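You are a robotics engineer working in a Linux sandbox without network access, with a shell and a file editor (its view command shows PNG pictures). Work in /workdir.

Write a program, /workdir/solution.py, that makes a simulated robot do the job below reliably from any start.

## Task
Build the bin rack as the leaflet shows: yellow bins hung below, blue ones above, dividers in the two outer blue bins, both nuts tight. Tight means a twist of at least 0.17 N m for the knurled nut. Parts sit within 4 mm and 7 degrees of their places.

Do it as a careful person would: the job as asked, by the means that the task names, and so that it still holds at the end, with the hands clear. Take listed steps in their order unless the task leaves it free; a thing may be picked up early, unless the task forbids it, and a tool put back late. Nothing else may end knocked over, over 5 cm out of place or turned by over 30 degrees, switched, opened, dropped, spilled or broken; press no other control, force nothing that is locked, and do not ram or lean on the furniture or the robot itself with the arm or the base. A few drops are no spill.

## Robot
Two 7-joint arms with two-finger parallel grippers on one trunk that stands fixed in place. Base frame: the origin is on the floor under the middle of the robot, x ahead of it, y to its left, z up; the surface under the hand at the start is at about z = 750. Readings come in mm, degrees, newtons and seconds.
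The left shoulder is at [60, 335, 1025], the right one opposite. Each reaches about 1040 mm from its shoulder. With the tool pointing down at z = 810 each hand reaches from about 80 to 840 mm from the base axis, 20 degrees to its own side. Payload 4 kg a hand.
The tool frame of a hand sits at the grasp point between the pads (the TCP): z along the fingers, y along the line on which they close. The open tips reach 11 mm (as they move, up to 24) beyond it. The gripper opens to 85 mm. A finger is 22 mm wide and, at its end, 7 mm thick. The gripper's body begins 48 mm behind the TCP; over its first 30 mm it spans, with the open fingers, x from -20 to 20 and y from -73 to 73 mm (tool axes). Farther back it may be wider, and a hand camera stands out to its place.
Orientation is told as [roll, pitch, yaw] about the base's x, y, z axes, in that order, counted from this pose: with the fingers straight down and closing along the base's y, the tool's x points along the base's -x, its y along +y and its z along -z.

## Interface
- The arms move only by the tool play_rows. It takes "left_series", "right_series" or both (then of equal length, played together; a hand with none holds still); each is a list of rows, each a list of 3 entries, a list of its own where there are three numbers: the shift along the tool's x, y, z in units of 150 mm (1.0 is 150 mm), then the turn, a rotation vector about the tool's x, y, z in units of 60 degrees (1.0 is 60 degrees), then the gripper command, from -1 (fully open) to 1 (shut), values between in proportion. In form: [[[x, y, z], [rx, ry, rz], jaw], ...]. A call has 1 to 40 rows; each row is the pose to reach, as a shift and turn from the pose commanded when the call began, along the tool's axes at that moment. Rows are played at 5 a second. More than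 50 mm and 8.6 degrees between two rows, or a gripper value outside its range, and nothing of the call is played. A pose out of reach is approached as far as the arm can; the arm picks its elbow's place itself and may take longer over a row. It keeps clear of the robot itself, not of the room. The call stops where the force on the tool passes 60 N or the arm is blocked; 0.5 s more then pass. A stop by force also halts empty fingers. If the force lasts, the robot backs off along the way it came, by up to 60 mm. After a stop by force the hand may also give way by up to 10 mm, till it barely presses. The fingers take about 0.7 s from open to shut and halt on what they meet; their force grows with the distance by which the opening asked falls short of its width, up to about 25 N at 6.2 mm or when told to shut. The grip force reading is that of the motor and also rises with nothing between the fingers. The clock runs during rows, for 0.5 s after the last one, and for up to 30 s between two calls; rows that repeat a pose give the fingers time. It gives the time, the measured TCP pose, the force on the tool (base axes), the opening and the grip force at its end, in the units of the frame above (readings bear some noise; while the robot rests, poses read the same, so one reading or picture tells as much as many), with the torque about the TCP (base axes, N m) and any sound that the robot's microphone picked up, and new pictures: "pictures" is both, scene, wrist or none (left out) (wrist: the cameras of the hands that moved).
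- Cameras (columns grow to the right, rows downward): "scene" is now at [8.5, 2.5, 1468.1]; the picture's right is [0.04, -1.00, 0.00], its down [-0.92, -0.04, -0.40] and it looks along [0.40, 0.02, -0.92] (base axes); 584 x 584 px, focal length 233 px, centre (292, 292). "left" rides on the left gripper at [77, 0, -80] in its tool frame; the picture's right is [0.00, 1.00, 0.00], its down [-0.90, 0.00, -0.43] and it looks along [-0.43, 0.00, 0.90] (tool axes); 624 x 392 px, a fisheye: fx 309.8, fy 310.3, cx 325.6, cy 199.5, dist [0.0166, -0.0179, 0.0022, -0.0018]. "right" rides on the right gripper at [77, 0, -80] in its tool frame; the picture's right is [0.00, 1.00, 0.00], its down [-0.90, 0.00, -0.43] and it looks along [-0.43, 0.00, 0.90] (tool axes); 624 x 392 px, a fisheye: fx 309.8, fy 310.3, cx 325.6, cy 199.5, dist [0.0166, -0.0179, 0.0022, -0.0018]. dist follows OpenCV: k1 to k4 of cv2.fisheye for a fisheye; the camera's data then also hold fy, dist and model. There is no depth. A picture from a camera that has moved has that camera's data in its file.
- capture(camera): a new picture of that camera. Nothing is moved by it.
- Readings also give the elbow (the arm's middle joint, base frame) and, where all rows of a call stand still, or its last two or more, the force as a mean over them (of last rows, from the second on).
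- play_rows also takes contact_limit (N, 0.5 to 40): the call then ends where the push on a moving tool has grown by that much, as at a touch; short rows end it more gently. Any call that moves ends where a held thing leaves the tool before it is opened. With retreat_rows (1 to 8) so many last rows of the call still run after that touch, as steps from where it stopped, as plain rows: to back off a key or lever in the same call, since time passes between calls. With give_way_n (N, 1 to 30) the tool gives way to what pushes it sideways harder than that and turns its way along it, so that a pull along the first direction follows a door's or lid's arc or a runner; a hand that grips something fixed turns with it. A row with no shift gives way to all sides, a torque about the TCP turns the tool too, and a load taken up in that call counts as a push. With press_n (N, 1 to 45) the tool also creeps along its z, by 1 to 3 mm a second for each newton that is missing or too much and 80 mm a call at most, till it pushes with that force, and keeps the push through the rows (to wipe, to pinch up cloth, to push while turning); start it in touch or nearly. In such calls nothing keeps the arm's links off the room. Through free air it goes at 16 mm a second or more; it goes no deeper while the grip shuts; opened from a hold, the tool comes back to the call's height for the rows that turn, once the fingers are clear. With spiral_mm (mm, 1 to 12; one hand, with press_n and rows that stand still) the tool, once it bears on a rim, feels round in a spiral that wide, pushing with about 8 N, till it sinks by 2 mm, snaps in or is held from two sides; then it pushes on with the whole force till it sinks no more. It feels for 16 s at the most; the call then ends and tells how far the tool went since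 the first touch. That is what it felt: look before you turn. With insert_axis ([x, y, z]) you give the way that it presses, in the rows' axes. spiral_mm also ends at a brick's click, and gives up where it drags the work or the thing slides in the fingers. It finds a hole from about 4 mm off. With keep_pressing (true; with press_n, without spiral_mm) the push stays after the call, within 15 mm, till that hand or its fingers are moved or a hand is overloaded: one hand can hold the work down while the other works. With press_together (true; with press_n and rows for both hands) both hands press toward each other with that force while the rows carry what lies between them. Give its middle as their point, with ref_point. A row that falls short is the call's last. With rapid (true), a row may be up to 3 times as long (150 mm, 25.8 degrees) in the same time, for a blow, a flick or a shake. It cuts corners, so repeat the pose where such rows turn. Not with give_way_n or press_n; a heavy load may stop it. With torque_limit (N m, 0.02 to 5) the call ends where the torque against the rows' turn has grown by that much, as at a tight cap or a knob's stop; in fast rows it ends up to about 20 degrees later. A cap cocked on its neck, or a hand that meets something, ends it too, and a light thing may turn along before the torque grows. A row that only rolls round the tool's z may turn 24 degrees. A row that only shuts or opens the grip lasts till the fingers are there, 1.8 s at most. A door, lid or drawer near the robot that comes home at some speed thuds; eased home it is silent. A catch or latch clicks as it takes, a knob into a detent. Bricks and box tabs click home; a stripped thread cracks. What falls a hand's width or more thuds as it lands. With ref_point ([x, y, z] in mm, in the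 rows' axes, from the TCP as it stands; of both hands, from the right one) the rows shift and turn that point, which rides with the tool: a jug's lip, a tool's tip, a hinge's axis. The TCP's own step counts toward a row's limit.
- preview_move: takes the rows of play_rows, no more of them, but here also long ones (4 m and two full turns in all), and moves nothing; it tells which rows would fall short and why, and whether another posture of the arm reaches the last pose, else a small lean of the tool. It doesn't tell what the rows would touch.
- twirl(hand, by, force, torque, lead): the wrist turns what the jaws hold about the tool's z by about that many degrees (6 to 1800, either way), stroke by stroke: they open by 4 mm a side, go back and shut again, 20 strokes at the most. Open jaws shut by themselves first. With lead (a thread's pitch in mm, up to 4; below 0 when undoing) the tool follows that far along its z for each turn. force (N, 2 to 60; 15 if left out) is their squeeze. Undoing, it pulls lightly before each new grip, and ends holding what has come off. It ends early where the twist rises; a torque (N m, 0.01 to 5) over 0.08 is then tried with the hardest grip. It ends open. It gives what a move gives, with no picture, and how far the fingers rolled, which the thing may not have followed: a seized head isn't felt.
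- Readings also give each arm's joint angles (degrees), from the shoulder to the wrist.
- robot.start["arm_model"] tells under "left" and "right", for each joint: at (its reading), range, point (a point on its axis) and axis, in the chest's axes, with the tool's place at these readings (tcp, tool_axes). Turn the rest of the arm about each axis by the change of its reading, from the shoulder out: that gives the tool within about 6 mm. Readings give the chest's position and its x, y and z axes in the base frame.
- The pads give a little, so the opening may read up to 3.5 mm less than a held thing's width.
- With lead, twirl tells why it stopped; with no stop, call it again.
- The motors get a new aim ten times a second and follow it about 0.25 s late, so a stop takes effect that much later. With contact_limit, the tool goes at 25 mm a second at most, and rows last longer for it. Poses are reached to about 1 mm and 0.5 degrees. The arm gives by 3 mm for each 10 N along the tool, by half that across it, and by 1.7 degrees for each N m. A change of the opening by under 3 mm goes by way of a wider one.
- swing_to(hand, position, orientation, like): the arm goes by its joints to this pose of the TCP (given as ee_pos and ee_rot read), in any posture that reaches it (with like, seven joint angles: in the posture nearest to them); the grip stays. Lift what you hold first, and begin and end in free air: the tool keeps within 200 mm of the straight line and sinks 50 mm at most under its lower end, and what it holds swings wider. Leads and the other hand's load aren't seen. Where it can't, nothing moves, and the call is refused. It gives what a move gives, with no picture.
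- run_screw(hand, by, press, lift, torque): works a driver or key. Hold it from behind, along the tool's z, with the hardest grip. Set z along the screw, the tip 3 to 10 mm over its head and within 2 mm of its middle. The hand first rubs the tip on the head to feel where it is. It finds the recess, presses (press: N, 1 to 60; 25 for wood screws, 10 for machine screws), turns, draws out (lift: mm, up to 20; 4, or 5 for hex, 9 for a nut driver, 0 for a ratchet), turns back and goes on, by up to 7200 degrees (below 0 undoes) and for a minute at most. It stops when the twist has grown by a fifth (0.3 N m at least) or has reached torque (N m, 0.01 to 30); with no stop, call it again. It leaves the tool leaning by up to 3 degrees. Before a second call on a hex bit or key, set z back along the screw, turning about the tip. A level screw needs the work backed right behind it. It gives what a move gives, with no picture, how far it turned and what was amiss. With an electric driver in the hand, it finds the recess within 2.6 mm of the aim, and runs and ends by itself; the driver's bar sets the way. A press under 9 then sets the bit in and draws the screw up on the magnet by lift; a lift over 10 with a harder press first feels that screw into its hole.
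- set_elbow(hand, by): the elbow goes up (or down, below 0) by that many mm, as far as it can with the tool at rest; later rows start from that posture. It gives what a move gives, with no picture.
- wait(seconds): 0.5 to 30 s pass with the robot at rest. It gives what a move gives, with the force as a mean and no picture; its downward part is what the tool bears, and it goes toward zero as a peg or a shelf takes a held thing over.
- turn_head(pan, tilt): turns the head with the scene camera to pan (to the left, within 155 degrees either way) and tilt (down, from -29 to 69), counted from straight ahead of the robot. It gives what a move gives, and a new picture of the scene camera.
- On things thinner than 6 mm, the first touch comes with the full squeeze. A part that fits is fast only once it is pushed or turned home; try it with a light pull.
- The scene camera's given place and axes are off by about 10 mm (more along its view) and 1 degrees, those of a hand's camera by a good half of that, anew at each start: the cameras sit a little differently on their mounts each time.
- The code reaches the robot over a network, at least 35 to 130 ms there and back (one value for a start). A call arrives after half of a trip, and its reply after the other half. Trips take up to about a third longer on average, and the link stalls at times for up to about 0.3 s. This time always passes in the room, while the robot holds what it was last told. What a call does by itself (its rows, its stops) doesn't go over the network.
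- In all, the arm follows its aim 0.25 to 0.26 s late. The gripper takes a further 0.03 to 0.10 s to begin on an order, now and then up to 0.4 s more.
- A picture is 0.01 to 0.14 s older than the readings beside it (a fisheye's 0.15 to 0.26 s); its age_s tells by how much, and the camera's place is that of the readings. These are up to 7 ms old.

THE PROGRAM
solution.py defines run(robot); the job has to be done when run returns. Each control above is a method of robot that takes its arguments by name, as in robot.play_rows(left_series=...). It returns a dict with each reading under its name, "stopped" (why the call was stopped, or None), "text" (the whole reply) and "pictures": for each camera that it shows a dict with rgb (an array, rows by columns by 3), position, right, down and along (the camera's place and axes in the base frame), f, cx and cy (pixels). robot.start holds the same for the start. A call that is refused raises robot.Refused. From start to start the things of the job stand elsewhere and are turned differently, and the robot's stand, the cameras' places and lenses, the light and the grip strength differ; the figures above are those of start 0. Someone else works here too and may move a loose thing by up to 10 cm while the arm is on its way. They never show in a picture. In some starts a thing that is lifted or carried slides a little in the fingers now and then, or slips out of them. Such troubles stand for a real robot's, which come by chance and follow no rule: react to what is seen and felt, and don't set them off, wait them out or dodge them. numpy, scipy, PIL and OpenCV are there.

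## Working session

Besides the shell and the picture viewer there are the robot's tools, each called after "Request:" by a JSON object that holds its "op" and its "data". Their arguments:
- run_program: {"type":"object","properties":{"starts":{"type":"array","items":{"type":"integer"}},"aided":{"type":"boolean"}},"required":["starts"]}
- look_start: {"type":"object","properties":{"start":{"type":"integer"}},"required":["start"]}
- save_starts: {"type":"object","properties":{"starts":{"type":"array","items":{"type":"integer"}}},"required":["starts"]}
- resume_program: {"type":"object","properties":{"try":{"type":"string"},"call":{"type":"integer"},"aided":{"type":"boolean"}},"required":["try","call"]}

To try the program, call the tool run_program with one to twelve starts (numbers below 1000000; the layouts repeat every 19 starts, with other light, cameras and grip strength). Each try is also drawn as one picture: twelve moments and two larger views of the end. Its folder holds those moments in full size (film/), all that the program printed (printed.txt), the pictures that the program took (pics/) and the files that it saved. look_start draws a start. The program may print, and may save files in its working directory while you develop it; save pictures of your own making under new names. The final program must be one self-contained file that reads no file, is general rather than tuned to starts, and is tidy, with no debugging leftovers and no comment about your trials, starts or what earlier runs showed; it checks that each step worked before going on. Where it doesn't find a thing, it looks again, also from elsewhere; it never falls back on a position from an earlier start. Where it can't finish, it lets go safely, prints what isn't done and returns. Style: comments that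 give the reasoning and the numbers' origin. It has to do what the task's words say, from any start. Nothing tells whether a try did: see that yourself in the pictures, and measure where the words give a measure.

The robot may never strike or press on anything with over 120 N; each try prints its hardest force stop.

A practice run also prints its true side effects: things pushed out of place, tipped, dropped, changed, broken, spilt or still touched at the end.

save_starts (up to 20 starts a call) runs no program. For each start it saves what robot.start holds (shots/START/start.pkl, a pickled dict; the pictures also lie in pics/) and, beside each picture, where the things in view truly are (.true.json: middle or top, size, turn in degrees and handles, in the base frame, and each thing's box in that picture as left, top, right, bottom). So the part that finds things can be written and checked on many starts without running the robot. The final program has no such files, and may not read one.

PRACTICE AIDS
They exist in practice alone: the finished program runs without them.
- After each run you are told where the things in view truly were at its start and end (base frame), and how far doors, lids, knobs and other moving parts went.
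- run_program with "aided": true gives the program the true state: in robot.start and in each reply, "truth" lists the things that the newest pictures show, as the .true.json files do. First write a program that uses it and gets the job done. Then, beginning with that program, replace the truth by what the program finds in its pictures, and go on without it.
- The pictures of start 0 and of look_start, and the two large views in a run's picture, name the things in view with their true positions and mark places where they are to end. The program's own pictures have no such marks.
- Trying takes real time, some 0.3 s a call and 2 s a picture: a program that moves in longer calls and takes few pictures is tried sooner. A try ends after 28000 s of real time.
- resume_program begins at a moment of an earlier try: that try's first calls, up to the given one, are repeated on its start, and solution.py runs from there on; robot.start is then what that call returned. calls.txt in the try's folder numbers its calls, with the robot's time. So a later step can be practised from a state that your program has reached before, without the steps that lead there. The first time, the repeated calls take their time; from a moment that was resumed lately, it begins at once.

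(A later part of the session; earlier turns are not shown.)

```bash
cd /workdir; cat src/p4_arm.py src/p5_hand.py dev/m_survey.py dev/lib.py
```

```text
# ----------------------------------------------------------------------------
# Arms: a model of their reach
# ----------------------------------------------------------------------------
# Lengths between the joints that robot.start["arm_model"] lists.
UPPER_ARM, FOREARM, WRIST_TO_TCP = 420.8, 314.4, 309.5
SIDE = {"left": 1.0, "right": -1.0}
DOWN = np.diag([-1.0, 1.0, -1.0])  # the tool's axes at roll, pitch, yaw = 0


def tool_axes(yaw, pitch=0.0, roll=0.0):
    return turn(z=yaw) @ turn(y=pitch) @ turn(x=roll) @ DOWN


def joint_angles(hand, tools, swivel=10.0):
    """Joint angles for a stack of tool poses, the elbow raised and swung out by swivel.

    Also gives how many mm of stretch the arm has left; below zero the wrist is out of reach.
    """
    def about(axis, angles):
        return Rotation.from_euler(axis, angles[:, None]).as_matrix()

    side = SIDE[hand]
    wrist = tools[:, :3, 3] - WRIST_TO_TCP * tools[:, :3, 2] - [60.0, side * 335.0, 1025.0]
    length = np.linalg.norm(wrist, axis=1)
    ahead = unit(wrist)
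    above = unit(UP - ahead * ahead[:, 2:])
    out = np.cos(np.radians(swivel)) * above + side * np.sin(np.radians(swivel)) * np.cross(above, ahead)
    cosine = np.clip((UPPER_ARM ** 2 + length ** 2 - FOREARM ** 2) / (2 * UPPER_ARM * length), -1, 1)
    upper = ahead * cosine[:, None] + out * np.sqrt(1 - cosine ** 2)[:, None]
    q1, q2 = np.arctan2(upper[:, 1], upper[:, 0]), np.arccos(np.clip(upper[:, 2], -1, 1))
    R = about("z", q1) @ about("y", q2)
    fore = np.einsum("nji,nj->ni", R, unit(wrist - UPPER_ARM * upper) + 1e-6 * -out)
    q3, q4 = np.arctan2(fore[:, 1], fore[:, 0]), np.arccos(np.clip(fore[:, 2], -1, 1))
    W = (R @ about("z", q3) @ about("y", q4)).transpose(0, 2, 1) @ tools[:, :3, :3]
    q5, q6 = np.arctan2(W[:, 1, 2], W[:, 0, 2]), np.arccos(np.clip(W[:, 2, 2], -1, 1))
    q7 = np.arctan2(-W[:, 2, 1], W[:, 2, 0])
    angles = np.degrees(np.stack([-side * q1, q2, side * q3, q4, side * q5, q6, side * q7], 1))
    return angles, UPPER_ARM + FOREARM - length


def reach_margin(hand, tools):
    """Degrees that the tightest joint has to spare at each pose (ranges from arm_model).

    The wrist is kept bent and off its side, since rows cannot follow through its singular pose.
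    """
    q, stretch = joint_angles(hand, tools)
    return np.min([np.minimum(q[:, 3] - 2, 2.0 * stretch), 145 - q[:, 3], 126 - q[:, 1],
                   150 - np.abs(q[:, 4]), q[:, 5] - 8, 117 - q[:, 5], 175 - np.abs(q[:, 6])], axis=0)


def blend(A, B, shares, long_way=False):
    """Poses between A and B: the tool's axis swings the short way and it rolls either way."""
    def split(R):
        axis = np.cross(-UP, R[:, 2])
        swing = unit(axis) * np.arctan2(np.linalg.norm(axis), -R[2, 2])
        rest = cv2.Rodrigues(-swing)[0] @ R @ DOWN
        return swing, np.arctan2(rest[1, 0], rest[0, 0])

    (swing_a, roll_a), (swing_b, roll_b) = split(A[:3, :3]), split(B[:3, :3])
    roll = (roll_b - roll_a + np.pi) % (2 * np.pi) - np.pi
    if long_way:
        roll -= np.copysign(2 * np.pi, roll)
    s = np.asarray(shares, float)[:, None]
    poses = np.tile(np.eye(4), (len(s), 1, 1))
    poses[:, :3, :3] = (Rotation.from_rotvec(swing_a + s * (swing_b - swing_a))
                        * Rotation.from_rotvec((roll_a + s * roll) * UP)).as_matrix() @ DOWN
    poses[:, :3, 3] = A[:3, 3] + s * (B[:3, 3] - A[:3, 3])
    return poses


def sweep(hand, A, B, count=24):
    """Poses from A to B, rolling the way on which the last joint does not pass its stop."""
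    shares = np.linspace(0, 1, count + 1)
    poses = blend(A, B, shares)
    if np.abs(np.diff(joint_angles(hand, poses)[0][:, 6])).max() > 180:
        poses = blend(A, B, shares, long_way=True)
    return poses


# ----------------------------------------------------------------------------
# Hands: playing rows and taking pictures
# ----------------------------------------------------------------------------
class Setback(Exception):
    """A step did not go as planned; the job looks again and tries anew."""


def eased(count):
    """Shares of a way, for count rows that set off and arrive gently (top speed 1.5 times the mean)."""
    s = np.arange(1, count + 1) / count
    return s * s * (3 - 2 * s)


class Hand:
    def __init__(self, rig, name):
        self.rig, self.name = rig, name
        self.mount = MOUNT
        self.offsets = []  # between the tool as the pictures tell it and as the readings do
        self.order = self.opening  # the opening last asked for

    def read(self, key):
        return np.array(self.rig.reading[f"{self.name}_{key}"], float)

    @property
    def opening(self):
        return float(self.read("gripper_width"))

    def told_pose(self):
        roll, pitch, yaw = self.read("ee_rot")
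        return pose(self.read("ee_pos"), tool_axes(yaw, pitch, roll))

    @property
    def tool(self):
        """The tool's pose, in the same frame as everything that its camera measures."""
        told, offset = self.told_pose(), np.mean(self.offsets[-20:] or [np.zeros(6)], axis=0)
        return pose(told[:3, 3] + offset[:3], turn(*offset[3:]) @ told[:3, :3])

    def view(self):
        """The picture that came with the last reading."""
        view = View(self.rig.reading["pictures"][self.name], self.opening, self.mount)
        view.hand = self
        told = self.told_pose()
        self.offsets.append(np.r_[view.tool[:3, 3] - told[:3, 3], turn_vector(view.tool[:3, :3] @ told[:3, :3].T)])
        return view

    def rows(self, poses):
        back = inverse(self.tool)
        jaw = float(np.clip(1 - self.order / 42.5, -1, 1))
        return [[(step[:3, 3] / 150).tolist(), (turn_vector(step) / 60).tolist(), jaw] for step in back @ poses]

    def way(self, start, goal, speed=40.0):
        """Row poses from start to goal, at most speed mm and speed / 5 degrees apart."""
        coarse = sweep(self.name, start, goal)
        distance, angle = np.sum([gap(a, b) for a, b in zip(coarse, coarse[1:])], axis=0)
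        long_way = gap(coarse[12], blend(start, goal, [0.5])[0])[1] > 1
        count = int(np.ceil(1.5 * max(distance, 5 * angle, 1e-3) / speed))
        return blend(start, goal, eased(count), long_way)


class Rig:
    """The robot with its newest reading."""

    def __init__(self, robot):
        self.robot, self.reading = robot, robot.start
        self.left, self.right = Hand(self, "left"), Hand(self, "right")
        self.hands = (self.left, self.right)

    def call(self, control, **arguments):
        try:
            reply = getattr(self.robot, control)(**arguments)
        except self.robot.Refused as refusal:
            raise Setback(f"{control} was refused: {refusal}") from None
        self.reading = {**self.reading, **reply}
        return reply

    def play(self, paths, rest=0, picture=False, **options):
        """Leads each hand through its poses; gives the reason if a call ended early."""
        count = max(len(path) for path in paths.values()) + rest
        paths = {hand: np.array(path)[np.minimum(np.arange(count), len(path) - 1)] for hand, path in paths.items()}
        done = 0
        while done < count:
            # A call takes 40 rows, and a rotation vector is unambiguous below half a turn.
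            end = min(done + 40, count)
            for hand, path in paths.items():
                far = [i for i in range(done + 1, end) if gap(hand.tool, path[i])[1] > 165]
                end = min([end] + far)
            series = {f"{hand.name}_series": hand.rows(path[done:end]) for hand, path in paths.items()}
            if picture and end == count:
                options["pictures"] = "wrist"
            reply = self.call("play_rows", **series, **options)
            if reply["stopped"] or "out of reach" in reply["text"]:
                return reply["stopped"] or "out of reach"
            done = end
        return None


import pickle
SURVEY = [(480, 250, 1110, 15, 5, 85), (640, 300, 1090, 25, -10, 60), (560, 60, 1100, 90, 22, 85), (560, 280, 1110, 90, 10, 35),
          (560, 480, 1110, 90, 5, 10), (720, 420, 1100, 180, 22, 85), (460, 380, 1100, 180, 5, 60), (660, 150, 1090, 180, 18, 35),
          (560, 540, 1110, 265, 15, 10), (560, 200, 1100, 265, 5, 85)]
def survey_pose(hand, x, y, z, yaw, pitch):
    side = SIDE[hand]
    R = tool_axes(side * yaw, pitch)
    ray = R @ turn(y=-11) @ UP
    eye = np.array([x, side * y, 770]) + ray * (z - 770) / ray[2]
    return pose(eye - R @ MOUNT[:3, 3], R)
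def run(robot):
    rig = Rig(robot); out = []
    for *where, opening in SURVEY:
        paths = {}
        for h in rig.hands:
            h.order = opening
            paths[h] = h.way(h.tool, survey_pose(h.name, *where), 42)
        s = rig.play(paths, rest=3, picture=True)
        print(s, [np.round(gap(h.tool, paths[h][-1]), 2).tolist() for h in rig.hands])
        out.append(rig.reading)
    pickle.dump(out, open('survey.pkl', 'wb'))
import pickle,sys,time,glob,json
for f in sorted(glob.glob('/workdir/src/p[0-9]*.py')): exec(compile(open(f).read(),f,'exec'))
np.set_printoptions(precision=2,suppress=True,linewidth=170)
NM={'small bin':'bin','bin rail':'rail','header sign':'sign','rack foot':'foot','spacer sleeve':'sleeve','bin divider':'divider'}
def truth(s):
    out=[]
    for o in json.load(open(f'/workdir/shots/{s%19}/pics/000_scene.true.json'))['things']:
        k=NM[o['name']]; T=pose([*o['centre'][:2],o['centre'][2]-o['size'][2]/2],turn(z=o['yaw']))
        if k=='foot': T=T@pose([0,45,0])
        p=Part(k,T); p.tilt=o['tilt']; out.append(p)
    return out
def survey(s):
    S=pickle.load(open(f'/workdir/surv/{s}.pkl','rb'))
    V={h:[View(r['pictures'][h],r[h+'_gripper_width']) for r in S] for h in('left','right')}
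    for h in V:
        for v in V[h]: v.hand=h
    return V
def tile(ims,n,path='/workdir/tmp/a.png'):
    ims=[i if i.ndim==3 else np.dstack([i]*3) for i in ims]
    H=max(i.shape[0] for i in ims);W=max(i.shape[1] for i in ims)
    ims=[np.pad(i,((0,H-i.shape[0]),(0,W-i.shape[1]),(0,0))) for i in ims]
    while len(ims)%n: ims.append(ims[0]*0)
    cv2.imwrite(path,np.vstack([np.hstack(ims[i:i+n]) for i in range(0,len(ims),n)]))
def overlay(v,parts,z=2,pads=True,gamma=0.7,crop=None):
    im=cv2.resize((255*(v.rgb[...,::-1]/255.)**gamma).astype('u1'),None,fx=z,fy=z,interpolation=cv2.INTER_CUBIC)
    for T,s in [(p.pose,Sight.of_part(v,p,parts)) for p in parts]+([(v.tool,Sight.of_pads(v))] if pads else []):
        if len(s.points)<2: continue
        s.equations(T,0.8)
        for u,w in zip(v.project(apply(T,s.points)),s.support): cv2.circle(im,tuple(np.round(((u+.5)*z-.5)*16).astype(int)),13,(0,255,0) if w>0.25 else (0,0,255),-1,cv2.LINE_AA,4)
    if crop is not None: im=im[max(0,int(crop[1]*z)):int(crop[3]*z),max(0,int(crop[0]*z)):int(crop[2]*z)]
    return im
def md(m): d=inverse(MOUNT)@m; return np.r_[d[:3,3],turn_vector(d)]
```

```bash
cd /workdir; cat src/p6_fit.py
```

```text
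# ----------------------------------------------------------------------------
# Fitting models to the edges in pictures
# ----------------------------------------------------------------------------
FULL_CONTRAST = 0.15  # an edge this strong counts fully


class Grid:
    """A level patch of the room as a picture: columns along x, rows along y."""

    def __init__(self, centre, half_size, pitch):
        self.pitch = pitch
        self.origin = np.asarray(centre, float) - half_size
        self.size = tuple(8 * int(np.ceil(2 * half / pitch / 8)) for half in half_size)

    def place(self, column, row):
        return self.origin + self.pitch * np.array([column, row], float)

    def points(self, z, every=1):
        x, y = (self.pitch * (np.arange(0, n, every) + (every - 1) / 2) + o for n, o in zip(self.size, self.origin))
        return np.stack(np.broadcast_arrays(x[None], y[:, None], float(z)), -1)

    def pixels(self, view, z):
        """Where the patch, at height z, lies in a view, and where the view shows it."""
        pixels = cv2.resize(view.project(self.points(z, 4)).astype(np.float32), self.size)
        return pixels, view.sample(pixels, clear_pixels(view)) > 0.99


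def clear_pixels(view):
    """The part of a picture that shows the room rather than the fingers or the lens's rim."""
    if view.clear is None:
        height, width = view.rgb.shape[:2]
        view.clear = view.shows(np.dstack(np.meshgrid(np.arange(width), np.arange(height)))).astype(np.float32)
        for solid in gripper_shape(round(view.opening), False).solids:
            corners = solid.corners.copy()
            corners[:, 2] = np.maximum(corners[:, 2], -62)  # farther back they are out of the picture
            outline = cv2.convexHull(view.project(apply(view.tool, corners)).astype(np.int32))
            cv2.fillConvexPoly(view.clear, outline, 0)
            cv2.polylines(view.clear, [outline], True, 0, 9)
    return view.clear


def nudged(T, step, centre):
    """T shifted by step[:3] and turned by step[3:] about a centre, all in base axes."""
    R = turn(*step[3:])
    return pose(centre + step[:3] + R @ (T[:3, 3] - centre), R @ T[:3, :3])


def in_sight(view, points, blockers):
    """Which points the view shows, past the fingers and the other parts."""
    seen = view.shows(view.project(points))
    fingers = gripper_shape(round(view.opening), False)
    for shape, T, grow in [(fingers, view.tool, 0.8)] + [(p.shape, p.pose, 0.3) for p in blockers]:
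        if not seen.any():
            break
        back = inverse(T)
        starts, eye = apply(back, points[seen]), apply(back, view.eye)
        way = eye - starts
        share = np.clip(((shape.middle - starts) * way).sum(1) / (way * way).sum(1), 0, 1)
        near = np.linalg.norm(starts + share[:, None] * way - shape.middle, axis=1) < shape.radius + 1
        if near.any():
            starts = starts[near] + 1.5 * unit(way[near])
            seen[np.flatnonzero(seen)[near]] = ~shape.crosses(starts, eye + 0 * starts, grow)
    return seen


class Sight:
    """The edge samples of one shape that one view shows, and how well the picture bears them out."""

    def __init__(self, view, shape, index, outline):
        self.view = view
        self.points, self.tangents = shape.points[index], shape.tangents[index]
        # Inner edges are often faint or doubled, so the outline counts more.
        self.weights = np.where(outline, 1.0, 0.4) * np.minimum(1, shape.lengths[index] / 2.5)

    @classmethod
    def of_part(cls, view, part, blockers):
        index, outline = part.shape.visible(apply(inverse(part.pose), view.eye))
        seen = in_sight(view, apply(part.pose, part.shape.points[index]), [b for b in blockers if b is not part])
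        return cls(view, part.shape, index[seen], outline[seen])

    @classmethod
    def of_pads(cls, view):
        """The ends of the finger pads, where they stand out against the room."""
        pads = pad_shape(round(view.opening, 1))
        index, outline = pads.visible(apply(inverse(view.tool), view.eye))
        points = pads.points[index]
        free = (outline & (points[:, 2] > tip_depth(view.opening) - 24)
                & (np.abs(points[:, 1]) < view.opening / 2 + 6))
        return cls(view, pads, index[free], outline[free])

    def equations(self, T, blur):
        """Points, their pull (pixels per mm of shift), the misfits and their weights.

        blur, in pixels, is how far off an edge may be and still be taken for the model's.
        """
        view, points = self.view, apply(T, self.points)
        pixels, across, offsets, contrast = view.edges_near(points, self.tangents @ T[:3, :3].T,
                                                            np.ceil(max(3, 2.2 * blur)))
        belief = np.minimum(contrast / FULL_CONTRAST, 1) * np.exp(-offsets ** 2 / (2 * blur ** 2))
        total = belief.sum(1)
        self.support = belief.max(1)
        pull = np.stack([((view.project(points + 0.01 * e) - pixels) * across).sum(1) / 0.01 for e in np.eye(3)], 1)
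        return points, pull, (belief * offsets).sum(1) / (total + 1e-9), self.weights * total / (total + 0.1)


def twist_columns(points, pull, centre):
    return np.c_[pull, np.radians(np.cross(points - centre, pull))]


def fit(part, views, blockers, spread, blurs=(3, 2, 1.4, 1, 0.7, 0.7), axes=np.eye(3)):
    """Moves the part onto the edges in the views and gives the share of its edges that they bear out.

    spread: how far its pose may be off, along and about the given axes (mm and degrees).
    """
    first, centre = part.pose, part.middle
    basis = np.kron(np.eye(2), axes) * np.asarray(spread, float)
    moved, sights = np.zeros(6), []
    for step, blur in enumerate(blurs):
        if step % 3 == 0:
            sights = [s for s in (Sight.of_part(v, part, blockers) for v in views) if len(s.points) > 4]
            if not sights:
                return 0.0
        H, g = np.zeros((6, 6)), np.zeros(6)
        for sight in sights:
            points, pull, misfit, weight = sight.equations(part.pose, blur)
            J = twist_columns(points, pull, part.middle) @ basis
            H += J.T @ (J * weight[:, None])
            g += J.T @ (weight * misfit)
        # Neighbouring samples share their errors, hence a noise of 1.5 pixels; the soft
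        # matching holds a step back, hence the 1.3.
        moved += 1.3 * np.linalg.solve(H / 1.5 ** 2 + np.eye(6), g / 1.5 ** 2 - moved)
        part.pose = nudged(first, basis @ moved, centre)
    part.seen = sum(s.weights.sum() for s in sights)
    return sum(s.weights @ s.support for s in sights) / part.seen


def find_mount(views):
    """A first guess of the camera's place on the tool, from where the pads show."""
    sights = [Sight.of_pads(view) for view in views]
    best = np.zeros(3)
    for pitch, count in ((2.0, 7), (0.7, 3)):  # the camera may be some 12 mm off its given place
        shifts = best + pitch * np.array(list(itertools.product(range(-count, count + 1), repeat=3)))
        score = 0
        for sight in sights:
            view = sight.view
            light = np.log(cv2.GaussianBlur(view.image.mean(2), (0, 0), 1.3 * pitch) + 15)
            slope = np.dstack([cv2.Sobel(light, -1, 1, 0), cv2.Sobel(light, -1, 0, 1)]) * pitch
            points = apply(view.tool, sight.points[::2])
            along = unit(view.project(points + sight.tangents[::2] @ view.tool[:3, :3].T) - view.project(points))
            found = view.sample(view.project(points - (shifts @ view.tool[:3, :3].T)[:, None]), slope)
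            score = score + np.minimum(np.abs(found[..., 0] * along[:, 1] - found[..., 1] * along[:, 0]), 2).mean(1)
        best = shifts[np.argmax(score)]
    return shifted(MOUNT, best)


def matched_rays(views):
    """Pairs of rays, in camera axes, to the same spots in two views: (view, view, rays, rays)."""
    sift, found = cv2.SIFT_create(1500, contrastThreshold=0.02), []
    for view in views:
        # Laid flat on the table, a spot looks much the same from anywhere.
        grid = Grid(view.on_plane([view.centre[0], 130.0], TABLE_Z)[:2], (420, 420), 1.3)
        pixels, valid = grid.pixels(view, TABLE_Z + 25)
        grey = view.sample(pixels).mean(2)
        grey = np.clip(128 * (grey / max(np.median(grey[valid]), 1)) ** 0.7, 0, 255).astype(np.uint8)
        spots, codes = sift.detectAndCompute(grey, cv2.erode(valid.astype(np.uint8), np.ones((9, 9))))
        if len(spots) > 10:
            spots = view.sample(np.array([[s.pt for s in spots]]), pixels)[0]
            found.append((view, view.camera_rays(spots), codes))
    pairs = []
    for (a, rays_a, codes_a), (b, rays_b, codes_b) in itertools.combinations(found, 2):
        good = [(m.queryIdx, m.trainIdx) for m, n in cv2.BFMatcher().knnMatch(codes_a, codes_b, 2)
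                if m.distance < 0.75 * n.distance]
        if good and np.linalg.norm(a.eye - b.eye) > 60:
            i, j = np.array(good).T
            pairs.append((a, b, rays_a[i], rays_b[j]))
    return pairs


def crossings(pairs):
    """Where the matched rays pass each other, how far apart, and the sine of their angle."""
    columns = []
    for a, b, rays_a, rays_b in pairs:
        u, v, base = rays_a @ a.camera[:3, :3].T, rays_b @ b.camera[:3, :3].T, b.eye - a.eye
        normal = np.cross(u, v)
        sine = np.maximum(np.linalg.norm(normal, axis=1), 1e-3)
        depth = (np.cross(base, v) * normal).sum(1) / sine ** 2
        columns.append((a.eye + u * depth[:, None], normal @ base / sine, sine))
    return (np.concatenate(c) for c in zip(*columns))


def level_mount(mount, views, pairs):
    """Turns the camera about the pads, which it already sees aright, till matched rays meet."""
    def turned(angles):
        trial = nudged(mount, np.r_[0, 0, 0, angles], np.array([0.0, 0.0, 15.0]))
        for view in views:
            view.set_mount(trial)
        return trial

    turned(np.zeros(3))
    points, apart, sine = crossings(pairs)
    likely = (np.abs(apart) < 15) & (sine > 0.15) & (np.abs(points[:, 2] - TABLE_Z - 100) < 130)

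    def misfit(angles):
        turned(angles)
        return np.r_[list(crossings(pairs))[1][likely], angles]

    return turned(least_squares(misfit, np.zeros(3), loss="cauchy", f_scale=1.5, diff_step=1e-3).x)


def calibrate(mount, views, parts, blurs=(3, 2.5, 2, 1.5, 1.2, 1, 0.8, 0.7, 0.7)):
    """The camera's pose on the tool at which the pads and the parts agree best in all views."""
    size = 6 + 6 * len(parts)
    # A step's cost: the mount and the parts may move, but by a few mm and degrees at a time.
    damping = np.diag(np.tile([0.3, 0.3, 0.3, 1.0, 1.0, 1.0], len(parts) + 1))
    for step, blur in enumerate(blurs):
        for view in views:
            view.set_mount(mount)
        if step % 3 == 0:
            sights = [(None, Sight.of_pads(view)) for view in views]
            sights += [(i, Sight.of_part(view, part, parts)) for view in views for i, part in enumerate(parts)
                       if np.linalg.norm(part.middle - view.eye) < 480]
        H, g = damping.copy(), np.zeros(size)
        for i, sight in sights:
            if len(sight.points) < 5:
                continue
            view = sight.view
            points, pull, misfit, weight = sight.equations(view.tool if i is None else parts[i].pose, blur)
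            J, columns = -twist_columns(points, pull, view.eye) @ np.kron(np.eye(2), view.camera[:3, :3]), np.arange(6)
            if i is not None:
                J, columns = np.c_[J, twist_columns(points, pull, parts[i].middle)], np.r_[0:6, 6 * i + 6:6 * i + 12]
            H[np.ix_(columns, columns)] += J.T @ (J * weight[:, None])
            g[columns] += J.T @ (weight * misfit)
        steps = 1.3 * np.linalg.solve(H, g).reshape(-1, 6)
        mount = mount @ pose(steps[0, :3], turn(*steps[0, 3:]))
        for part, change in zip(parts, steps[1:]):
            part.pose = nudged(part.pose, change, part.middle)
    for view in views:
        view.set_mount(mount)
    return mount
```

```bash
cd /workdir; cat src/p7_find.py; cat dev/t_find.py
```

```text
# ----------------------------------------------------------------------------
# Finding the parts
# ----------------------------------------------------------------------------
# How each part can lie: turns from upright, the usual way first.
RESTS = {"foot": [turn()],
         "bin": [turn(), turn(y=90), turn(y=-90), turn(y=180), turn(x=-78)],
         "rail": [turn(), turn(x=90)],
         "sign": [turn(), turn(x=102)],
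         "sleeve": [turn(), turn(x=90)],
         "nut": [turn(), turn(x=180), turn(x=90)],
         "divider": [turn(), turn(x=90)],
         "full holder": [turn()]}
# A true find has at least this share of its edges borne out; chance fits stay below it.
LEAST_SCORE = {"foot": 0.4, "bin": 0.4, "rail": 0.5, "sign": 0.45, "sleeve": 0.45, "nut": 0.45,
               "divider": 0.45, "full holder": 0.3}
ROUND = ("sleeve", "nut")
GROUNDS = (TABLE_Z, TABLE_Z + 8)  # the table and the boards on it


def colour_share(view, colour):
    """A picture of how surely each pixel has that colour (0 to 1)."""
    if colour not in view.colours:
        r, g, b = cv2.split(view.image)
        top = np.maximum(np.maximum(r, g), b) + 10
        # The brighter quarter of a picture is mostly the table, which serves as white.
        light = top / np.percentile(top[clear_pixels(view) > 0][::7], 75)
        chroma = 1 - (np.minimum(np.minimum(r, g), b) + 10) / top
        # Each ramp runs from what the wood and the table reach under a colour cast to what the part shows.
        measure, none, full = {"yellow": ((np.minimum(r, g) - b) / top, 0.28, 0.42),
                               "blue": ((b - np.maximum(r, g)) / top, 0.2, 0.4),
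                               "red": ((r - np.maximum(g, b) - np.abs(g - b)) / top, 0.25, 0.42),
                               "black": (np.maximum(light, chroma), 0.55, 0.35),
                               "dark": (np.maximum(light, 1.7 * chroma), 0.95, 0.7),
                               "grey": (chroma, 0.5, 0.3),
                               "pale": (np.maximum(chroma, 1.15 - light), 0.7, 0.5)}[colour]
        view.colours[colour] = np.clip((measure - none) / (full - none), 0, 1).astype(np.float32)
    return view.colours[colour]


def colour_agreement(part, views, blockers):
    """How much of the part's body shows its colour."""
    points, shares = apply(part.pose, part.shape.core), [np.zeros(1)]
    for view in views:
        seen = in_sight(view, points, [b for b in blockers if b is not part])
        if seen.any():
            shares.append(view.sample(view.project(points[seen])[None], colour_share(view, part.colour))[0])
    return np.concatenate(shares).mean()


def resting(kind, R, x, y, ground):
    return pose([x, y, ground - (SHAPES[kind].corners @ R.T)[:, 2].min()], R)


def overlap(a, b, depth=1.5):
    """Whether two parts reach into each other."""
    if np.linalg.norm(a.middle - b.middle) > a.shape.radius + b.shape.radius:
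        return False
    inside = b.shape.distance(apply(inverse(b.pose) @ a.pose, a.shape.core)) < -depth
    return inside.any() or np.linalg.norm(a.middle - b.middle) < 0.8 * min(a.shape.radius, b.shape.radius, 20)


class Search:
    """Several views laid over each other on level planes: what lies in a plane comes out sharp."""

    def __init__(self, views, centre, half_size):
        self.views = views
        self.fine = Grid(centre, half_size, 1.5)
        self.grid = Grid(np.add(centre, 0.75), half_size, 3.0)
        self.maps = {}

    def _blend(self, z, picture_of):
        total, weights = 0, 1e-3
        for view in self.views:
            pixels, valid = self.fine.pixels(view, z)
            if valid.any():
                # Near and steep views are sharper, and less of the plane is hidden from them.
                way = view.eye - self.fine.points(z, 4)
                weight = ((way[..., 2] * 350 / (way * way).sum(-1)).clip(0, 1.3) ** 4).astype(np.float32)
                weight = cv2.resize(weight, self.fine.size) * cv2.erode(valid.astype(np.float32), None)
                total, weights = total + picture_of(view, pixels) * weight, weights + weight
        return total / (weights + 0.03) + np.zeros(self.fine.size[::-1], np.float32)

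    def _coarse(self, image, blur):
        image = cv2.GaussianBlur(image, (0, 0), blur)
        scale = np.array([[2, 0, 0.5], [0, 2, 0.5]], float)
        return cv2.warpAffine(image, scale, self.grid.size, flags=cv2.INTER_LINEAR | cv2.WARP_INVERSE_MAP)

    def edges(self, z):
        """Edge directions as doubled angles, so that both sides of an edge count alike."""
        def directions(view, pixels):
            flat = view.sample(pixels)
            dx, dy = cv2.Sobel(flat, -1, 1, 0), cv2.Sobel(flat, -1, 0, 1)
            add = np.ones((1, 3), np.float32)
            doubled = cv2.transform(dx * dx - dy * dy, add) + 2j * cv2.transform(dx * dy, add)
            return doubled / (np.abs(doubled) + (0.3 * cv2.transform(flat, add) + 30) ** 2)

        key = 4 * round(z / 4)
        if key not in self.maps:
            field = self._blend(key, directions).astype(np.complex64)
            self.maps[key] = self._coarse(field.real.copy(), 1.2) + 1j * self._coarse(field.imag.copy(), 1.2)
        return self.maps[key]

    def colour(self, colour, z):
        key = (colour, 8 * round(z / 8))
        if key not in self.maps:
            self.maps[key] = self._coarse(self._blend(key[1], lambda v, p: v.sample(p, colour_share(v, colour))), 1.0)
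        return self.maps[key]

    def _correlate(self, image, offsets, weights):
        """For every place, the weighted sum of the image at these offsets from it."""
        cells, which = np.unique(np.round(offsets / self.grid.pitch).astype(int), axis=0, return_inverse=True)
        summed = np.zeros(len(cells), image.dtype)
        np.add.at(summed, which.ravel(), weights)
        reach = np.abs(cells).max()
        rows, columns = image.shape
        total = np.zeros(image.shape, np.float32)
        for layer, factors in ((image.real, summed.real), (image.imag, summed.imag))[:1 + np.iscomplexobj(image)]:
            layer = np.pad(layer, reach)
            for (i, j), factor in zip(cells + reach, factors):
                cv2.scaleAdd(layer[j:j + rows, i:i + columns], float(factor), total, total)
        return total

    def candidates(self, kind, colour, R, count):
        """The likeliest poses of a part lying that way, by its level edges and its colour."""
        shape = SHAPES[kind]
        T = resting(kind, R, 0, 0, 0)
        T[:2, 3] -= apply(T, shape.middle)[:2]
        weights = np.zeros(len(shape.points))
        for eye in ((0, 0, 2000), (400, 0, 900), (-400, 0, 900), (0, 400, 900), (0, -400, 900)):
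            index, outline = shape.visible(apply(inverse(T), eye))
            weights[index] += np.where(outline, 1.0, 0.4) * shape.lengths[index]
        points, tangents = apply(T, shape.points), shape.tangents @ R.T
        weights *= (np.abs(tangents[:, 2]) < 0.3) & (points[:, 2] < 60)
        # Edges across a long part are few, yet they alone fix its place along its length.
        across = np.abs(tangents[:, 1]) > 0.7
        weights[across] *= np.sqrt(weights[~across].sum() / weights[across].sum())
        weights = -weights / weights.sum() * (tangents[:, 0] + 1j * tangents[:, 1]) ** 2
        levels = 6 * np.round(points[:, 2] / 6)
        layers = [(weights != 0) & (levels == z) for z in np.unique(levels[weights != 0])]
        core = apply(T, shape.core)
        upright_round = kind in ROUND and abs(R[2, 2]) > 0.5
        span = 360 if kind in ("foot", "bin") or abs(R[2, 2]) < 0.5 else 180
        best = np.full(self.grid.size[::-1], -1.0, np.float32)
        choice = np.zeros(best.shape + (2,), np.float32)
        for yaw in [0] if upright_round else np.arange(0, span, min(15, np.degrees(5 / shape.radius))):
            Z = turn(z=yaw)
            tint = self._correlate(self.colour(colour, TABLE_Z + 4 + np.median(core[:, 2])), (core @ Z.T)[:, :2],
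                                   np.full(len(core), 1 / len(core)))
            for ground in GROUNDS:
                score = tint * sum(self._correlate(self.edges(ground + points[m, 2].mean()), (points[m] @ Z.T)[:, :2],
                                                   weights[m] * np.exp(2j * np.radians(yaw))) for m in layers)
                choice[score > best] = yaw, ground
                best = np.maximum(best, score)
        peaks = np.argwhere((best == ndimage.maximum_filter(best, 5)) & (best > 0.02))
        peaks = sorted(map(tuple, peaks), key=lambda p: -best[p])[:count]
        return [(best[p], pose([*self.grid.place(p[1], p[0]), choice[p][1]], turn(z=choice[p][0])) @ T) for p in peaks]

    def nearest_views(self, part):
        """The closest views, all of one hand: the two arms' readings differ by a mm or two."""
        views = [v for v in self.views if in_sight(v, part.middle[None], [])[0]] or self.views
        views.sort(key=lambda v: np.linalg.norm(v.eye - part.middle))
        return [v for v in views if v.hand is views[0].hand][:6]

    def judge(self, kind, colour, T, known):
        """Fits a part there, also turned end for end or over, and keeps the better way."""
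        middle = SHAPES[kind].middle
        twins = {"bin": [turn(z=180)], "foot": [turn(z=180)], "nut": [turn(x=180)]}.get(kind, [])
        ways = [Part(kind, T @ pose(middle - R @ middle, R), colour) for R in [turn()] + twins]
        for part in ways:
            views = self.nearest_views(part)
            tilt = {"bin": 5.0, "foot": 0.1}.get(kind, 1.0)  # a bin may rest on a board's edge
            part.score = fit(part, views, known, (4, 4, 3, tilt, tilt, 3), (2.5, 2, 1.5, 1.2, 1, 0.8))
            part.score *= colour_agreement(part, views, known)
        if kind == "foot":  # the plate is the same either way round: only the posts tell
            return max(ways, key=lambda foot: self.post_support(foot, known))
        return max(ways, key=lambda part: part.score)

    def post_support(self, foot, known):
        shares = [np.zeros(1)]
        for view in self.views:
            sight = Sight.of_part(view, foot, known)
            high = sight.points[:, 2] > COLLAR_TOP - 1
            if high.any():
                sight.equations(foot.pose, 1.5)
                shares.append(sight.support[high])
        return np.concatenate(shares).mean()

    def find(self, kind, colour, count, known):
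        """Up to count parts of a kind that are none of the known ones, the surest first."""
        judged, found = [], []
        for number, R in enumerate(RESTS[kind]):
            fresh = [T for _, T in self.candidates(kind, colour or COLOURS[kind], R, 40)
                     if not any(overlap(Part(kind, T), other) for other in known)]
            judged += [self.judge(kind, colour, T, known) for T in fresh[:count + (6 if "holder" in kind else 2)]]
            found = []
            for part in sorted(judged, key=lambda p: -p.score):
                if part.score > LEAST_SCORE[kind] and not any(overlap(part, other) for other in known + found):
                    found.append(part)
            # Other ways of lying are tried only while a find is missing or doubtful.
            if len(found) >= count and found[count - 1].score > LEAST_SCORE[kind] + 0.06:
                break
        return found[:count]

    def clutter(self, pairs, parts):
        """Points of things that stand in the room and are no parts of the kit."""
        points, apart, sine = crossings(pairs)
        points = points[(np.abs(apart) < 2) & (sine > 0.2) & (points[:, 2] > TABLE_Z + 30) & (points[:, 2] < 1080)]
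        for part in parts:
            points = points[part.shape.distance(apply(inverse(part.pose), points)) > 25]
        # A false match stands alone; a printed thing gives a crowd of points.
        distinct = np.unique(np.round(points / 6), axis=0) * 6
        crowd = (np.linalg.norm(distinct[:, None] - distinct, axis=2) < 35).sum(1)
        found = [distinct[crowd >= 5]]
        # Big plain bins give no matches, but all views agree on their colour.
        for colour, z in itertools.product(("yellow", "blue"), TABLE_Z + np.arange(30, 160, 24)):
            solid = ndimage.binary_opening(self.colour(colour, z) > 0.75, np.ones((31, 31)))
            skin = solid & ~ndimage.binary_erosion(solid, iterations=2)
            found.append(self.grid.points(z)[skin][::6])
        return np.vstack(found)


KIT = (("foot", None, 1), ("bin", "yellow", 4), ("bin", "blue", 4), ("nut", None, 2), ("sleeve", None, 2),
       ("sign", None, 1), ("rail", None, 2), ("full holder", None, 1))
import sys; sys.path.insert(0,'dev')
from lib import *
cv2.setNumThreads(1)
M=pickle.load(open('tmp/mounts2.pkl','rb'))
for s in map(int,sys.argv[1:]):
    V=survey(s); P=truth(s); D=[p for p in P if p.kind=='divider']; P.append(Part('full holder',pose((D[0].pose[:3,3]+D[1].pose[:3,3])/2,D[0].pose[:3,:3])))
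    for h in V:
        for v in V[h]: v.set_mount(M[s,h])
    views=V['left']+V['right']; S=Search(views,(590,-70),(340,690)); known=[]; out=f'{s}: '; t=time.time()
    for kind,col,need in KIT:
        F=S.find(kind,col,need,known); known+=F; bad=''
        for p in F:
            d=min([np.linalg.norm((p.middle-q.middle)[:2])+(0 if kind not in('bin','foot') or abs((heading(p.pose)-heading(q.pose)+180)%360-180)<5 else 50) for q in P if q.kind==kind]+[999])
            if d>4 and kind!='nut': bad+=' BAD%.0f(%.0f,%.0f)'%(d,*p.middle[:2])
            if lean(p.pose)>4: bad+=' L%.0f'%lean(p.pose)
        out+=f"{kind[:3]} {'' if len(F)==need else '!%d '%len(F)}{min([p.score for p in F]+[9]):.2f}{bad} "
    C=S.clutter(matched_rays(V['left'])+matched_rays(V['right']),known)
    pickle.dump(([(p.kind,p.pose,p.colour) for p in known],C),open(f'tmp/world{s}.pkl','wb'))
    print(out,len(C),'%.0fs'%(time.time()-t),flush=True)
```

```bash
cd /workdir; cat src/p8_plan.py; cat dev/t_plan.py; ls runs shots start0 start0/pics; cat runs/010*/calls.txt | head -20
```

```text
# ----------------------------------------------------------------------------
# Planning: grasps, room and routes
# ----------------------------------------------------------------------------
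X, Y, Z = np.eye(3)
STANDOFF = 70.0  # from this far back, the camera has the grasped spot in the middle of its picture


class Grasp:
    """A way to hold a part: the tool's pose in the part's frame, and the openings that go with it."""

    def __init__(self, contact, closing, approach, width, depth, play, cost):
        axes = np.c_[np.cross(closing, approach), closing, approach]
        self.pose = pose(np.add(contact, approach * (depth - tip_depth(width))), axes)
        self.width, self.cost = width, cost
        self.wide, self.loose = round(min(width + 2 * play, 85)), round(width + 5)


def pinches(contact, closing, approach, width, depths, leans=(0, 15, 30), cost=0.0, plays=(9, 4)):
    """Grasps of one spot: leaning about the closing line, with the tips so deep beyond the spot."""
    return [Grasp(contact, flip * closing, turn(*(angle * closing)) @ approach, width, depth, play,
                  cost + 0.03 * abs(angle) + 0.5 * i + 0.7 * j)
            for angle in sorted({s * a for a in leans for s in (-1, 1)}) for flip in (-1, 1)
            for i, depth in enumerate(depths) for j, play in enumerate(plays)]


def all_grasps():
    """Each kind's grasps; those that cost 3 or more serve to pick up what has fallen over."""
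    grasps = {kind: [] for kind in ("bin", "rail", "sign", "sleeve", "nut", "divider")}
    grasps["bin"] += pinches((0, 35.9, 32), Y, -Z, 9.6, (9,))  # hook and back wall together
    grasps["bin"] += pinches((0, 8, 33), X, -Z, 53.8, (14, 6, 2), cost=0.5)
    grasps["bin"] += pinches((0, 0, 10), X, Z, 53.8, (12,), cost=3)
    grasps["bin"] += pinches((0, -22, 16), X, Y, 53.8, (10,), cost=3)
    grasps["bin"] += pinches((0, 20, 16), X, -Y, 53.8, (10,), cost=3)
    for s in (-1, 1):
        grasps["bin"] += pinches((s * 25.6, 17.5, 32), X, -Z, BIN_WALL, (8,), (0,), 1.0, (5,))
        grasps["bin"] += pinches((s * 25.6, -22, 29), X, -Z, BIN_WALL, (8,), (0, 15, 30), 1.5, (5,))
        grasps["bin"] += pinches((s * 16, 24, 19.7), Z, -s * X, 39.4, (8,), (0, 20), 3)
        for x in (-34, 34):
            grasps["rail"] += pinches((x, 0, 17.8), Z, s * Y, 35.6, (6, 4), (0,), 3)
        for x in (-119.5, 119.5):
            grasps["sign"] += pinches((x, 0, 13.25), Z, s * Y, 7.9, (5, 3), (0,), 3, (6,))
        grasps["divider"] += pinches((0, 0, 14), X, s * Y, 46.4, (0.9,), (0,), 3)
    for x in (0, -25, 25, -50, 50):
        grasps["rail"] += pinches((x, 0, 26), Y, -Z, 3.2, (11, 6), cost=abs(x) / 30)
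        grasps["sign"] += pinches((x, 0, 40), Y, -Z, 3.4, (13, 7), cost=abs(x) / 30)
    grasps["sleeve"] += pinches((0, 0, 24), Y, -Z, 19.6, (8, 3), (0, 30, 40), plays=(12, 5))
    grasps["sleeve"] += pinches((0, 0, 20), Y, -Z, 19.6, (2,), (50, 90), 3)
    grasps["nut"] += pinches((0, 0, 15), Y, -Z, 24, (5,), (0,), plays=(12, 5))
    grasps["nut"] += pinches((0, 0, 15), Y, -Z, 24, (3.5,), (15, 25), 0.5, (12, 5))
    grasps["nut"] += pinches((0, 0, 4), Y, Z, 15.8, (3,), (0, 15), 3)
    grasps["nut"] += pinches((0, 0, -2), Y, X, 15.8, (6,), (0,), 3)
    grasps["divider"] += pinches((0, 0, 37), Y, -Z, 2.8, (9,), plays=(7,))
    grasps["divider"] += pinches((0, 0, 43), X, -Z, 21.8, (2,), (0, 20), 2, (6,))
    return grasps


GRASPS = all_grasps()
SYMMETRIES = {"bin": [np.eye(4)],
              "nut": [pose(rotation=turn(z=a)) for a in range(0, 360, 15)],
              "sleeve": [pose([0, 0, z], turn(x=over) @ turn(z=a))
                         for z, over in ((0, 0), (35.7, 180)) for a in range(0, 360, 15)],
              **{kind: [np.eye(4), pose(rotation=turn(z=180))] for kind in ("rail", "sign", "divider")}}


def backed(tool, distance):
    return shifted(tool, -distance * tool[:3, 2])


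def separation(shape, T, other, other_T, far=30.0):
    """The gap between two shapes, up to far: wherever convex solids meet, an edge of one is in the other."""
    relative = inverse(T) @ other_T
    least = far
    for a, b, move in ((shape, other, relative), (other, shape, inverse(relative))):
        middle = apply(move, b.middle)
        if np.linalg.norm(middle - np.clip(middle, a.low, a.high)) > b.radius + far:
            return far
        points = apply(move, b.points)
        points = points[((points > a.low - far) & (points < a.high + far)).all(1)]
        if len(points):
            least = min(least, a.distance(points).min())
    return least


class World:
    """What is known to be where."""

    def __init__(self):
        self.parts, self.clutter = [], np.zeros((0, 3))

    def room(self, shape, T, ignore=()):
        """The gap between a shape and the nearest thing, up to 30 mm."""
        least = min([30.0] + [separation(shape, T, p.shape, p.pose) for p in self.parts if p not in ignore])
        points = apply(inverse(T), self.clutter)
        points = points[((points > shape.low - 40) & (points < shape.high + 40)).all(1)]
        # The clutter's points lie loosely on its surface, so it gets 10 mm more.
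        return min(least, shape.distance(points).min() - 10) if len(points) else least

    def hand_cost(self, part, T, grasp, taking):
        """What speaks against the hand's way in (taking) or out at a part at T; inf if it is barred."""
        tool = T @ grasp.pose
        gripper = gripper_shape(grasp.wide if taking else grasp.loose)
        ground = apply(T, part.shape.corners)[:, 2].min() if taking else TABLE_Z
        tips = apply(tool, gripper_shape(round(grasp.width)).corners)[:, 2]
        if tips.min() < min(ground, GROUNDS[1]) + 0.4:
            return np.inf
        ways = [(gripper, backed(tool, d)) for d in (0, 15, 35, STANDOFF)]
        if taking and min(separation(shape, at, part.shape, T) for shape, at in ways[:2]) < 0.3:
            return np.inf
        ways += [(gripper_shape(round(grasp.width)), shifted(tool, h * UP)) for h in (20, 50, 90)]
        least = 30.0
        for shape, at in ways:
            least = min(least, self.room(shape, at, [part]))
            if least < 1.2:
                return np.inf
        return 0.4 * max(0.0, 7 - least) + 0.04 * max(0.0, 20 - least)

    def stances(self, hand, part, T, grasp, rise):
        """A part at T looks the same turned by its symmetries: those poses with their cost in reach."""
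        poses = np.array([T @ S for S in SYMMETRIES[part.kind]])
        tools = poses @ grasp.pose
        steep = tools[:, 2, 2] < -0.55
        if not steep.any():
            return []
        poses, tools = poses[steep], tools[steep]
        lifted, back = tools.copy(), tools.copy()
        lifted[:, 2, 3] += rise
        back[:, :3, 3] -= STANDOFF * tools[:, :3, 2]
        margin = reach_margin(hand.name, np.concatenate([tools, lifted, back])).reshape(3, -1).min(0)
        costs = 0.12 * np.maximum(0, 25 - margin) + 0.3 * np.maximum(0, 14 - margin)
        return sorted([(c, P) for c, P, m in zip(costs, poses, margin) if m > 7], key=lambda pair: pair[0])

    def best_stance(self, stances, part, grasp, taking):
        best = (np.inf, None)
        for cost, T in stances:
            if cost >= best[0]:
                break
            best = min(best, (cost + self.hand_cost(part, T, grasp, taking), T), key=lambda pair: pair[0])
        return best

    def plan(self, hands, part, goal, rise, taking=True):
        """The best (cost, hand, grasp, pose to take it at, pose to put it at) for a direct move.

        With goal None only the taking counts, with taking False only the putting.
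        """
        options = []
        for hand, grasp in itertools.product(hands, GRASPS[part.kind]):
            take = self.stances(hand, part, part.pose, grasp, 45) if taking else [(0.0, None)]
            put = take and (self.stances(hand, part, goal, grasp, rise) if goal is not None else [(0.0, None)])
            if put:
                options.append((grasp.cost + take[0][0] + put[0][0], hand, grasp, take, put))
        plans = []
        for least, hand, grasp, take, put in sorted(options, key=lambda option: option[0]):
            if taking and goal is not None and plans and least >= plans[0][0]:
                break
            take_cost, at = self.best_stance(take, part, grasp, True) if taking else take[0]
            if take_cost < np.inf:
                put_cost, to = self.best_stance(put, part, grasp, False) if goal is not None else put[0]
                if put_cost < np.inf:
                    plans.append((grasp.cost + take_cost + put_cost, hand, grasp, at, to))
                    plans.sort(key=lambda plan: plan[0])
        return plans

    def route(self, hand, goal):
        """Poses by way of which the hand and its load get to goal, no higher than they must."""
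        start, load = hand.aim, [hand.load] if hand.load else []
        bodies = [(gripper_shape(round(max(hand.opening, hand.order))), np.eye(4))]
        bodies += [(part.shape, hand.grip) for part in load]
        other = hand.rig.other(hand)

        def room(tool):
            gaps = [self.room(shape, tool @ T, load) for shape, T in bodies]
            gaps += [separation(shape, tool @ T, gripper_shape(85), other.tool) for shape, T in bodies]
            return min(gaps + [lowest(tool) - TABLE_Z - 25])  # pens and pegs stand up to 25 mm high

        def lowest(tool):
            return min(apply(tool @ T, shape.corners)[:, 2].min() for shape, T in bodies)

        # The ends may be nearer to things than the way between them.
        need_start, need_goal = min(room(start) - 1, 18), min(room(goal) - 1, 18)
        shoulder = np.array([60.0, SIDE[hand.name] * 335.0, 0.0])
        for floor, pull in [(0, 0)] + list(itertools.product(range(830, 1040, 30), (0, 45, -45, 90))):
            vias = [shifted(T, max(0.0, floor - lowest(T)) * UP + pull * unit((shoulder - T[:3, 3]) * [1, 1, 0]))
                    for T in (start, goal)]
            legs = [sweep(hand.name, a, b, int(2 + max(gap(a, b)[0] / 20, count)))
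                    for a, b, count in ((start, vias[0], 0), (*vias, 24), (vias[1], goal, 0))]
            if reach_margin(hand.name, np.concatenate(legs)[2:]).min() < min(4, reach_margin(hand.name, start[None])[0]):
                continue
            ends = [(need_start, start), (need_goal, goal)]
            if all(room(T) >= min([18] + [need + 0.15 * gap(T, end)[0] for need, end in ends])
                   for T in np.concatenate(legs)):
                return vias + [goal]
        return None
import sys; sys.path.insert(0,'dev')
from lib import *
class H:
    def __init__(s,n): s.name=n
hands=[H('left'),H('right')]
for s in map(int,sys.argv[1:]):
    W=World(); ps,W.clutter=pickle.load(open(f'tmp/world{s}.pkl','rb')); W.parts=[Part(*p) for p in ps]
    fh=W.parts.pop(); W.parts+=[Part('holder',fh.pose)]+[Part('divider',fh.pose@pose([0,y,0])) for y in HOLDER_SLOTS]
    F=W.parts[0].pose; F=pose([*F[:2,3],750],turn(z=heading(F)))
    binat=lambda x,z:F@pose([x,-HOOK_Y,z-1.5])
    steps=[('rail',None,[F@pose([0,0,12])],158),('bin','yellow',[binat(x,12) for x in NOTCHES],30),('sleeve',None,[F@pose([x,0,48]) for x in(-150,150)],122),('rail',None,[F@pose([0,0,84])],86),
      ('bin','blue',[binat(x,84) for x in NOTCHES],30),('divider',None,[binat(x,84)@pose([0,SLOT_Y,2.6]) for x in(-102,102)],47),('sign',None,[F@pose([0,0,120])],50),('nut',None,[F@pose([x,0,137.5]) for x in(-150,150)],32)]
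    out=f'{s}: '; t=time.time()
    for kind,col,goals,rise in steps:
        for goal in goals:
            best=None
            for p in W.parts:
                if p.kind==kind and (col is None or p.colour==col) and not p.placed:
                    pl=W.plan(hands,p,goal,rise)
                    if pl and (best is None or pl[0][0]<best[0][0]): best=(pl[0],p)
                    q=p
            if best:
                (c,h,g,at,to),p=best; out+=f"{kind[0]}{h.name[0].upper()}{g.width:.0f}/{np.degrees(np.arccos(-g.pose[2,2])):.0f}={c:.1f} "
            else: p=q; out+=f'{kind}:NONE({len(W.plan(hands,p,None,rise))},{len(W.plan(hands,p,goal,rise,False))}) '
            p.pose=goal; p.placed=True
    print(out,'%.0fs'%(time.time()-t),flush=True)
runs:
002_start0
003_start0
004_start0
005_start0
006_start18
007_start0
007_start11
007_start18
007_start3
008_start0
009_start0
009_start1
009_start2
009_start3
009_start4
009_start5
009_start6
009_start7
009_start8
009_start9
010_start10
010_start11
010_start12
010_start13
010_start14
010_start15
010_start16
010_start17
010_start18

shots:
0
1
10
11
12
13
14
15
16
17
18
2
3
4
5
6
7
8
9

start0:
pics

start0/pics:
000_left.json
000_left.png
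000_right.json
000_right.png
000_scene.json
000_scene.png
1 1.8 s play_rows
2 3.8 s play_rows
3 7.6 s play_rows
4 10.2 s play_rows
5 12.8 s play_rows
6 17.5 s play_rows
7 20.1 s play_rows
8 23.3 s play_rows
9 27.7 s play_rows
10 31.1 s play_rows
11 36.0 s play_rows
12 36.8 s play_rows
13 37.5 s play_rows
14 38.3 s play_rows
15 39.1 s play_rows
16 40.3 s play_rows
17 41.1 s play_rows
18 41.9 s play_rows
19 42.7 s play_rows
20 43.5 s play_rows
```

View /workdir/start0/pics/000_scene.png

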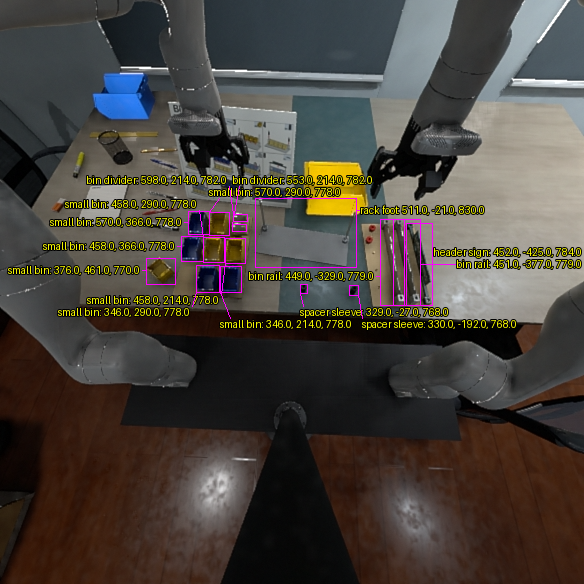

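```bash
cd /workdir; ls runs/010_start10 runs/010_start10/* | head -60; cat shots/0/pics/000_scene.true.json | head -c 1500; nproc; free -m
```

```text
runs/010_start10/calls.txt
runs/010_start10/film.png
runs/010_start10/log.txt
runs/010_start10/printed.txt
runs/010_start10/solution.py

runs/010_start10:
calls.txt
film.png
log.txt
printed.txt
solution.py
{"time_s": 0.0, "things": [{"name": "rack foot", "centre": [511.0, -21.0, 830.0], "size": [330.0, 130.0, 160.0], "yaw": -98.0, "tilt": 0, "foot_top_z": [750.0, 910.0], "box": [255, 198, 356, 267]}, {"name": "bin rail", "centre": [449.0, -329.0, 779.0], "size": [322.0, 18.0, 42.0], "yaw": 2.0, "tilt": 0, "foot_top_z": [758.0, 800.0], "box": [380, 219, 404, 305]}, {"name": "small bin", "centre": [376.0, 461.0, 770.0], "size": [54.0, 82.0, 40.0], "yaw": 141.0, "tilt": 0, "foot_top_z": [750.0, 790.0], "box": [146, 258, 175, 284]}, {"name": "small bin", "centre": [458.0, 290.0, 778.0], "size": [54.0, 82.0, 40.0], "yaw": -90.0, "tilt": 0, "foot_top_z": [758.0, 798.0], "box": [203, 237, 224, 262]}, {"name": "small bin", "centre": [458.0, 214.0, 778.0], "size": [54.0, 82.0, 40.0], "yaw": -90.0, "tilt": 0, "foot_top_z": [758.0, 798.0], "box": [225, 238, 245, 263]}, {"name": "small bin", "centre": [570.0, 290.0, 778.0], "size": [54.0, 82.0, 40.0], "yaw": -90.0, "tilt": 0, "foot_top_z": [758.0, 798.0], "box": [209, 212, 229, 235]}, {"name": "spacer sleeve", "centre": [329.0, -27.0, 768.0], "size": [20.0, 19.0, 36.0], "yaw": 36.0, "tilt": 0, "foot_top_z": [750.0, 786.0], "box": [300, 284, 307, 293]}, {"name": "bin divider", "centre": [553.0, 214.0, 782.0], "size": [47.0, 3.0, 48.0], "yaw": -90.0, "tilt": 0, "foot_top_z": [758.0, 806.0], "box": [232, 224, 246, 231]}, {"name": "bin rail", "centre": [451.0, -377.0, 779.0], "size": [322.0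, 18.0, 42.0], "yaw": 2.0, "tilt": 0, "foot_top_z": [72
               total        used        free      shared  buff/cache   available
Mem:            3984         343        3647          13         212        3641
Swap:              0           0           0
```

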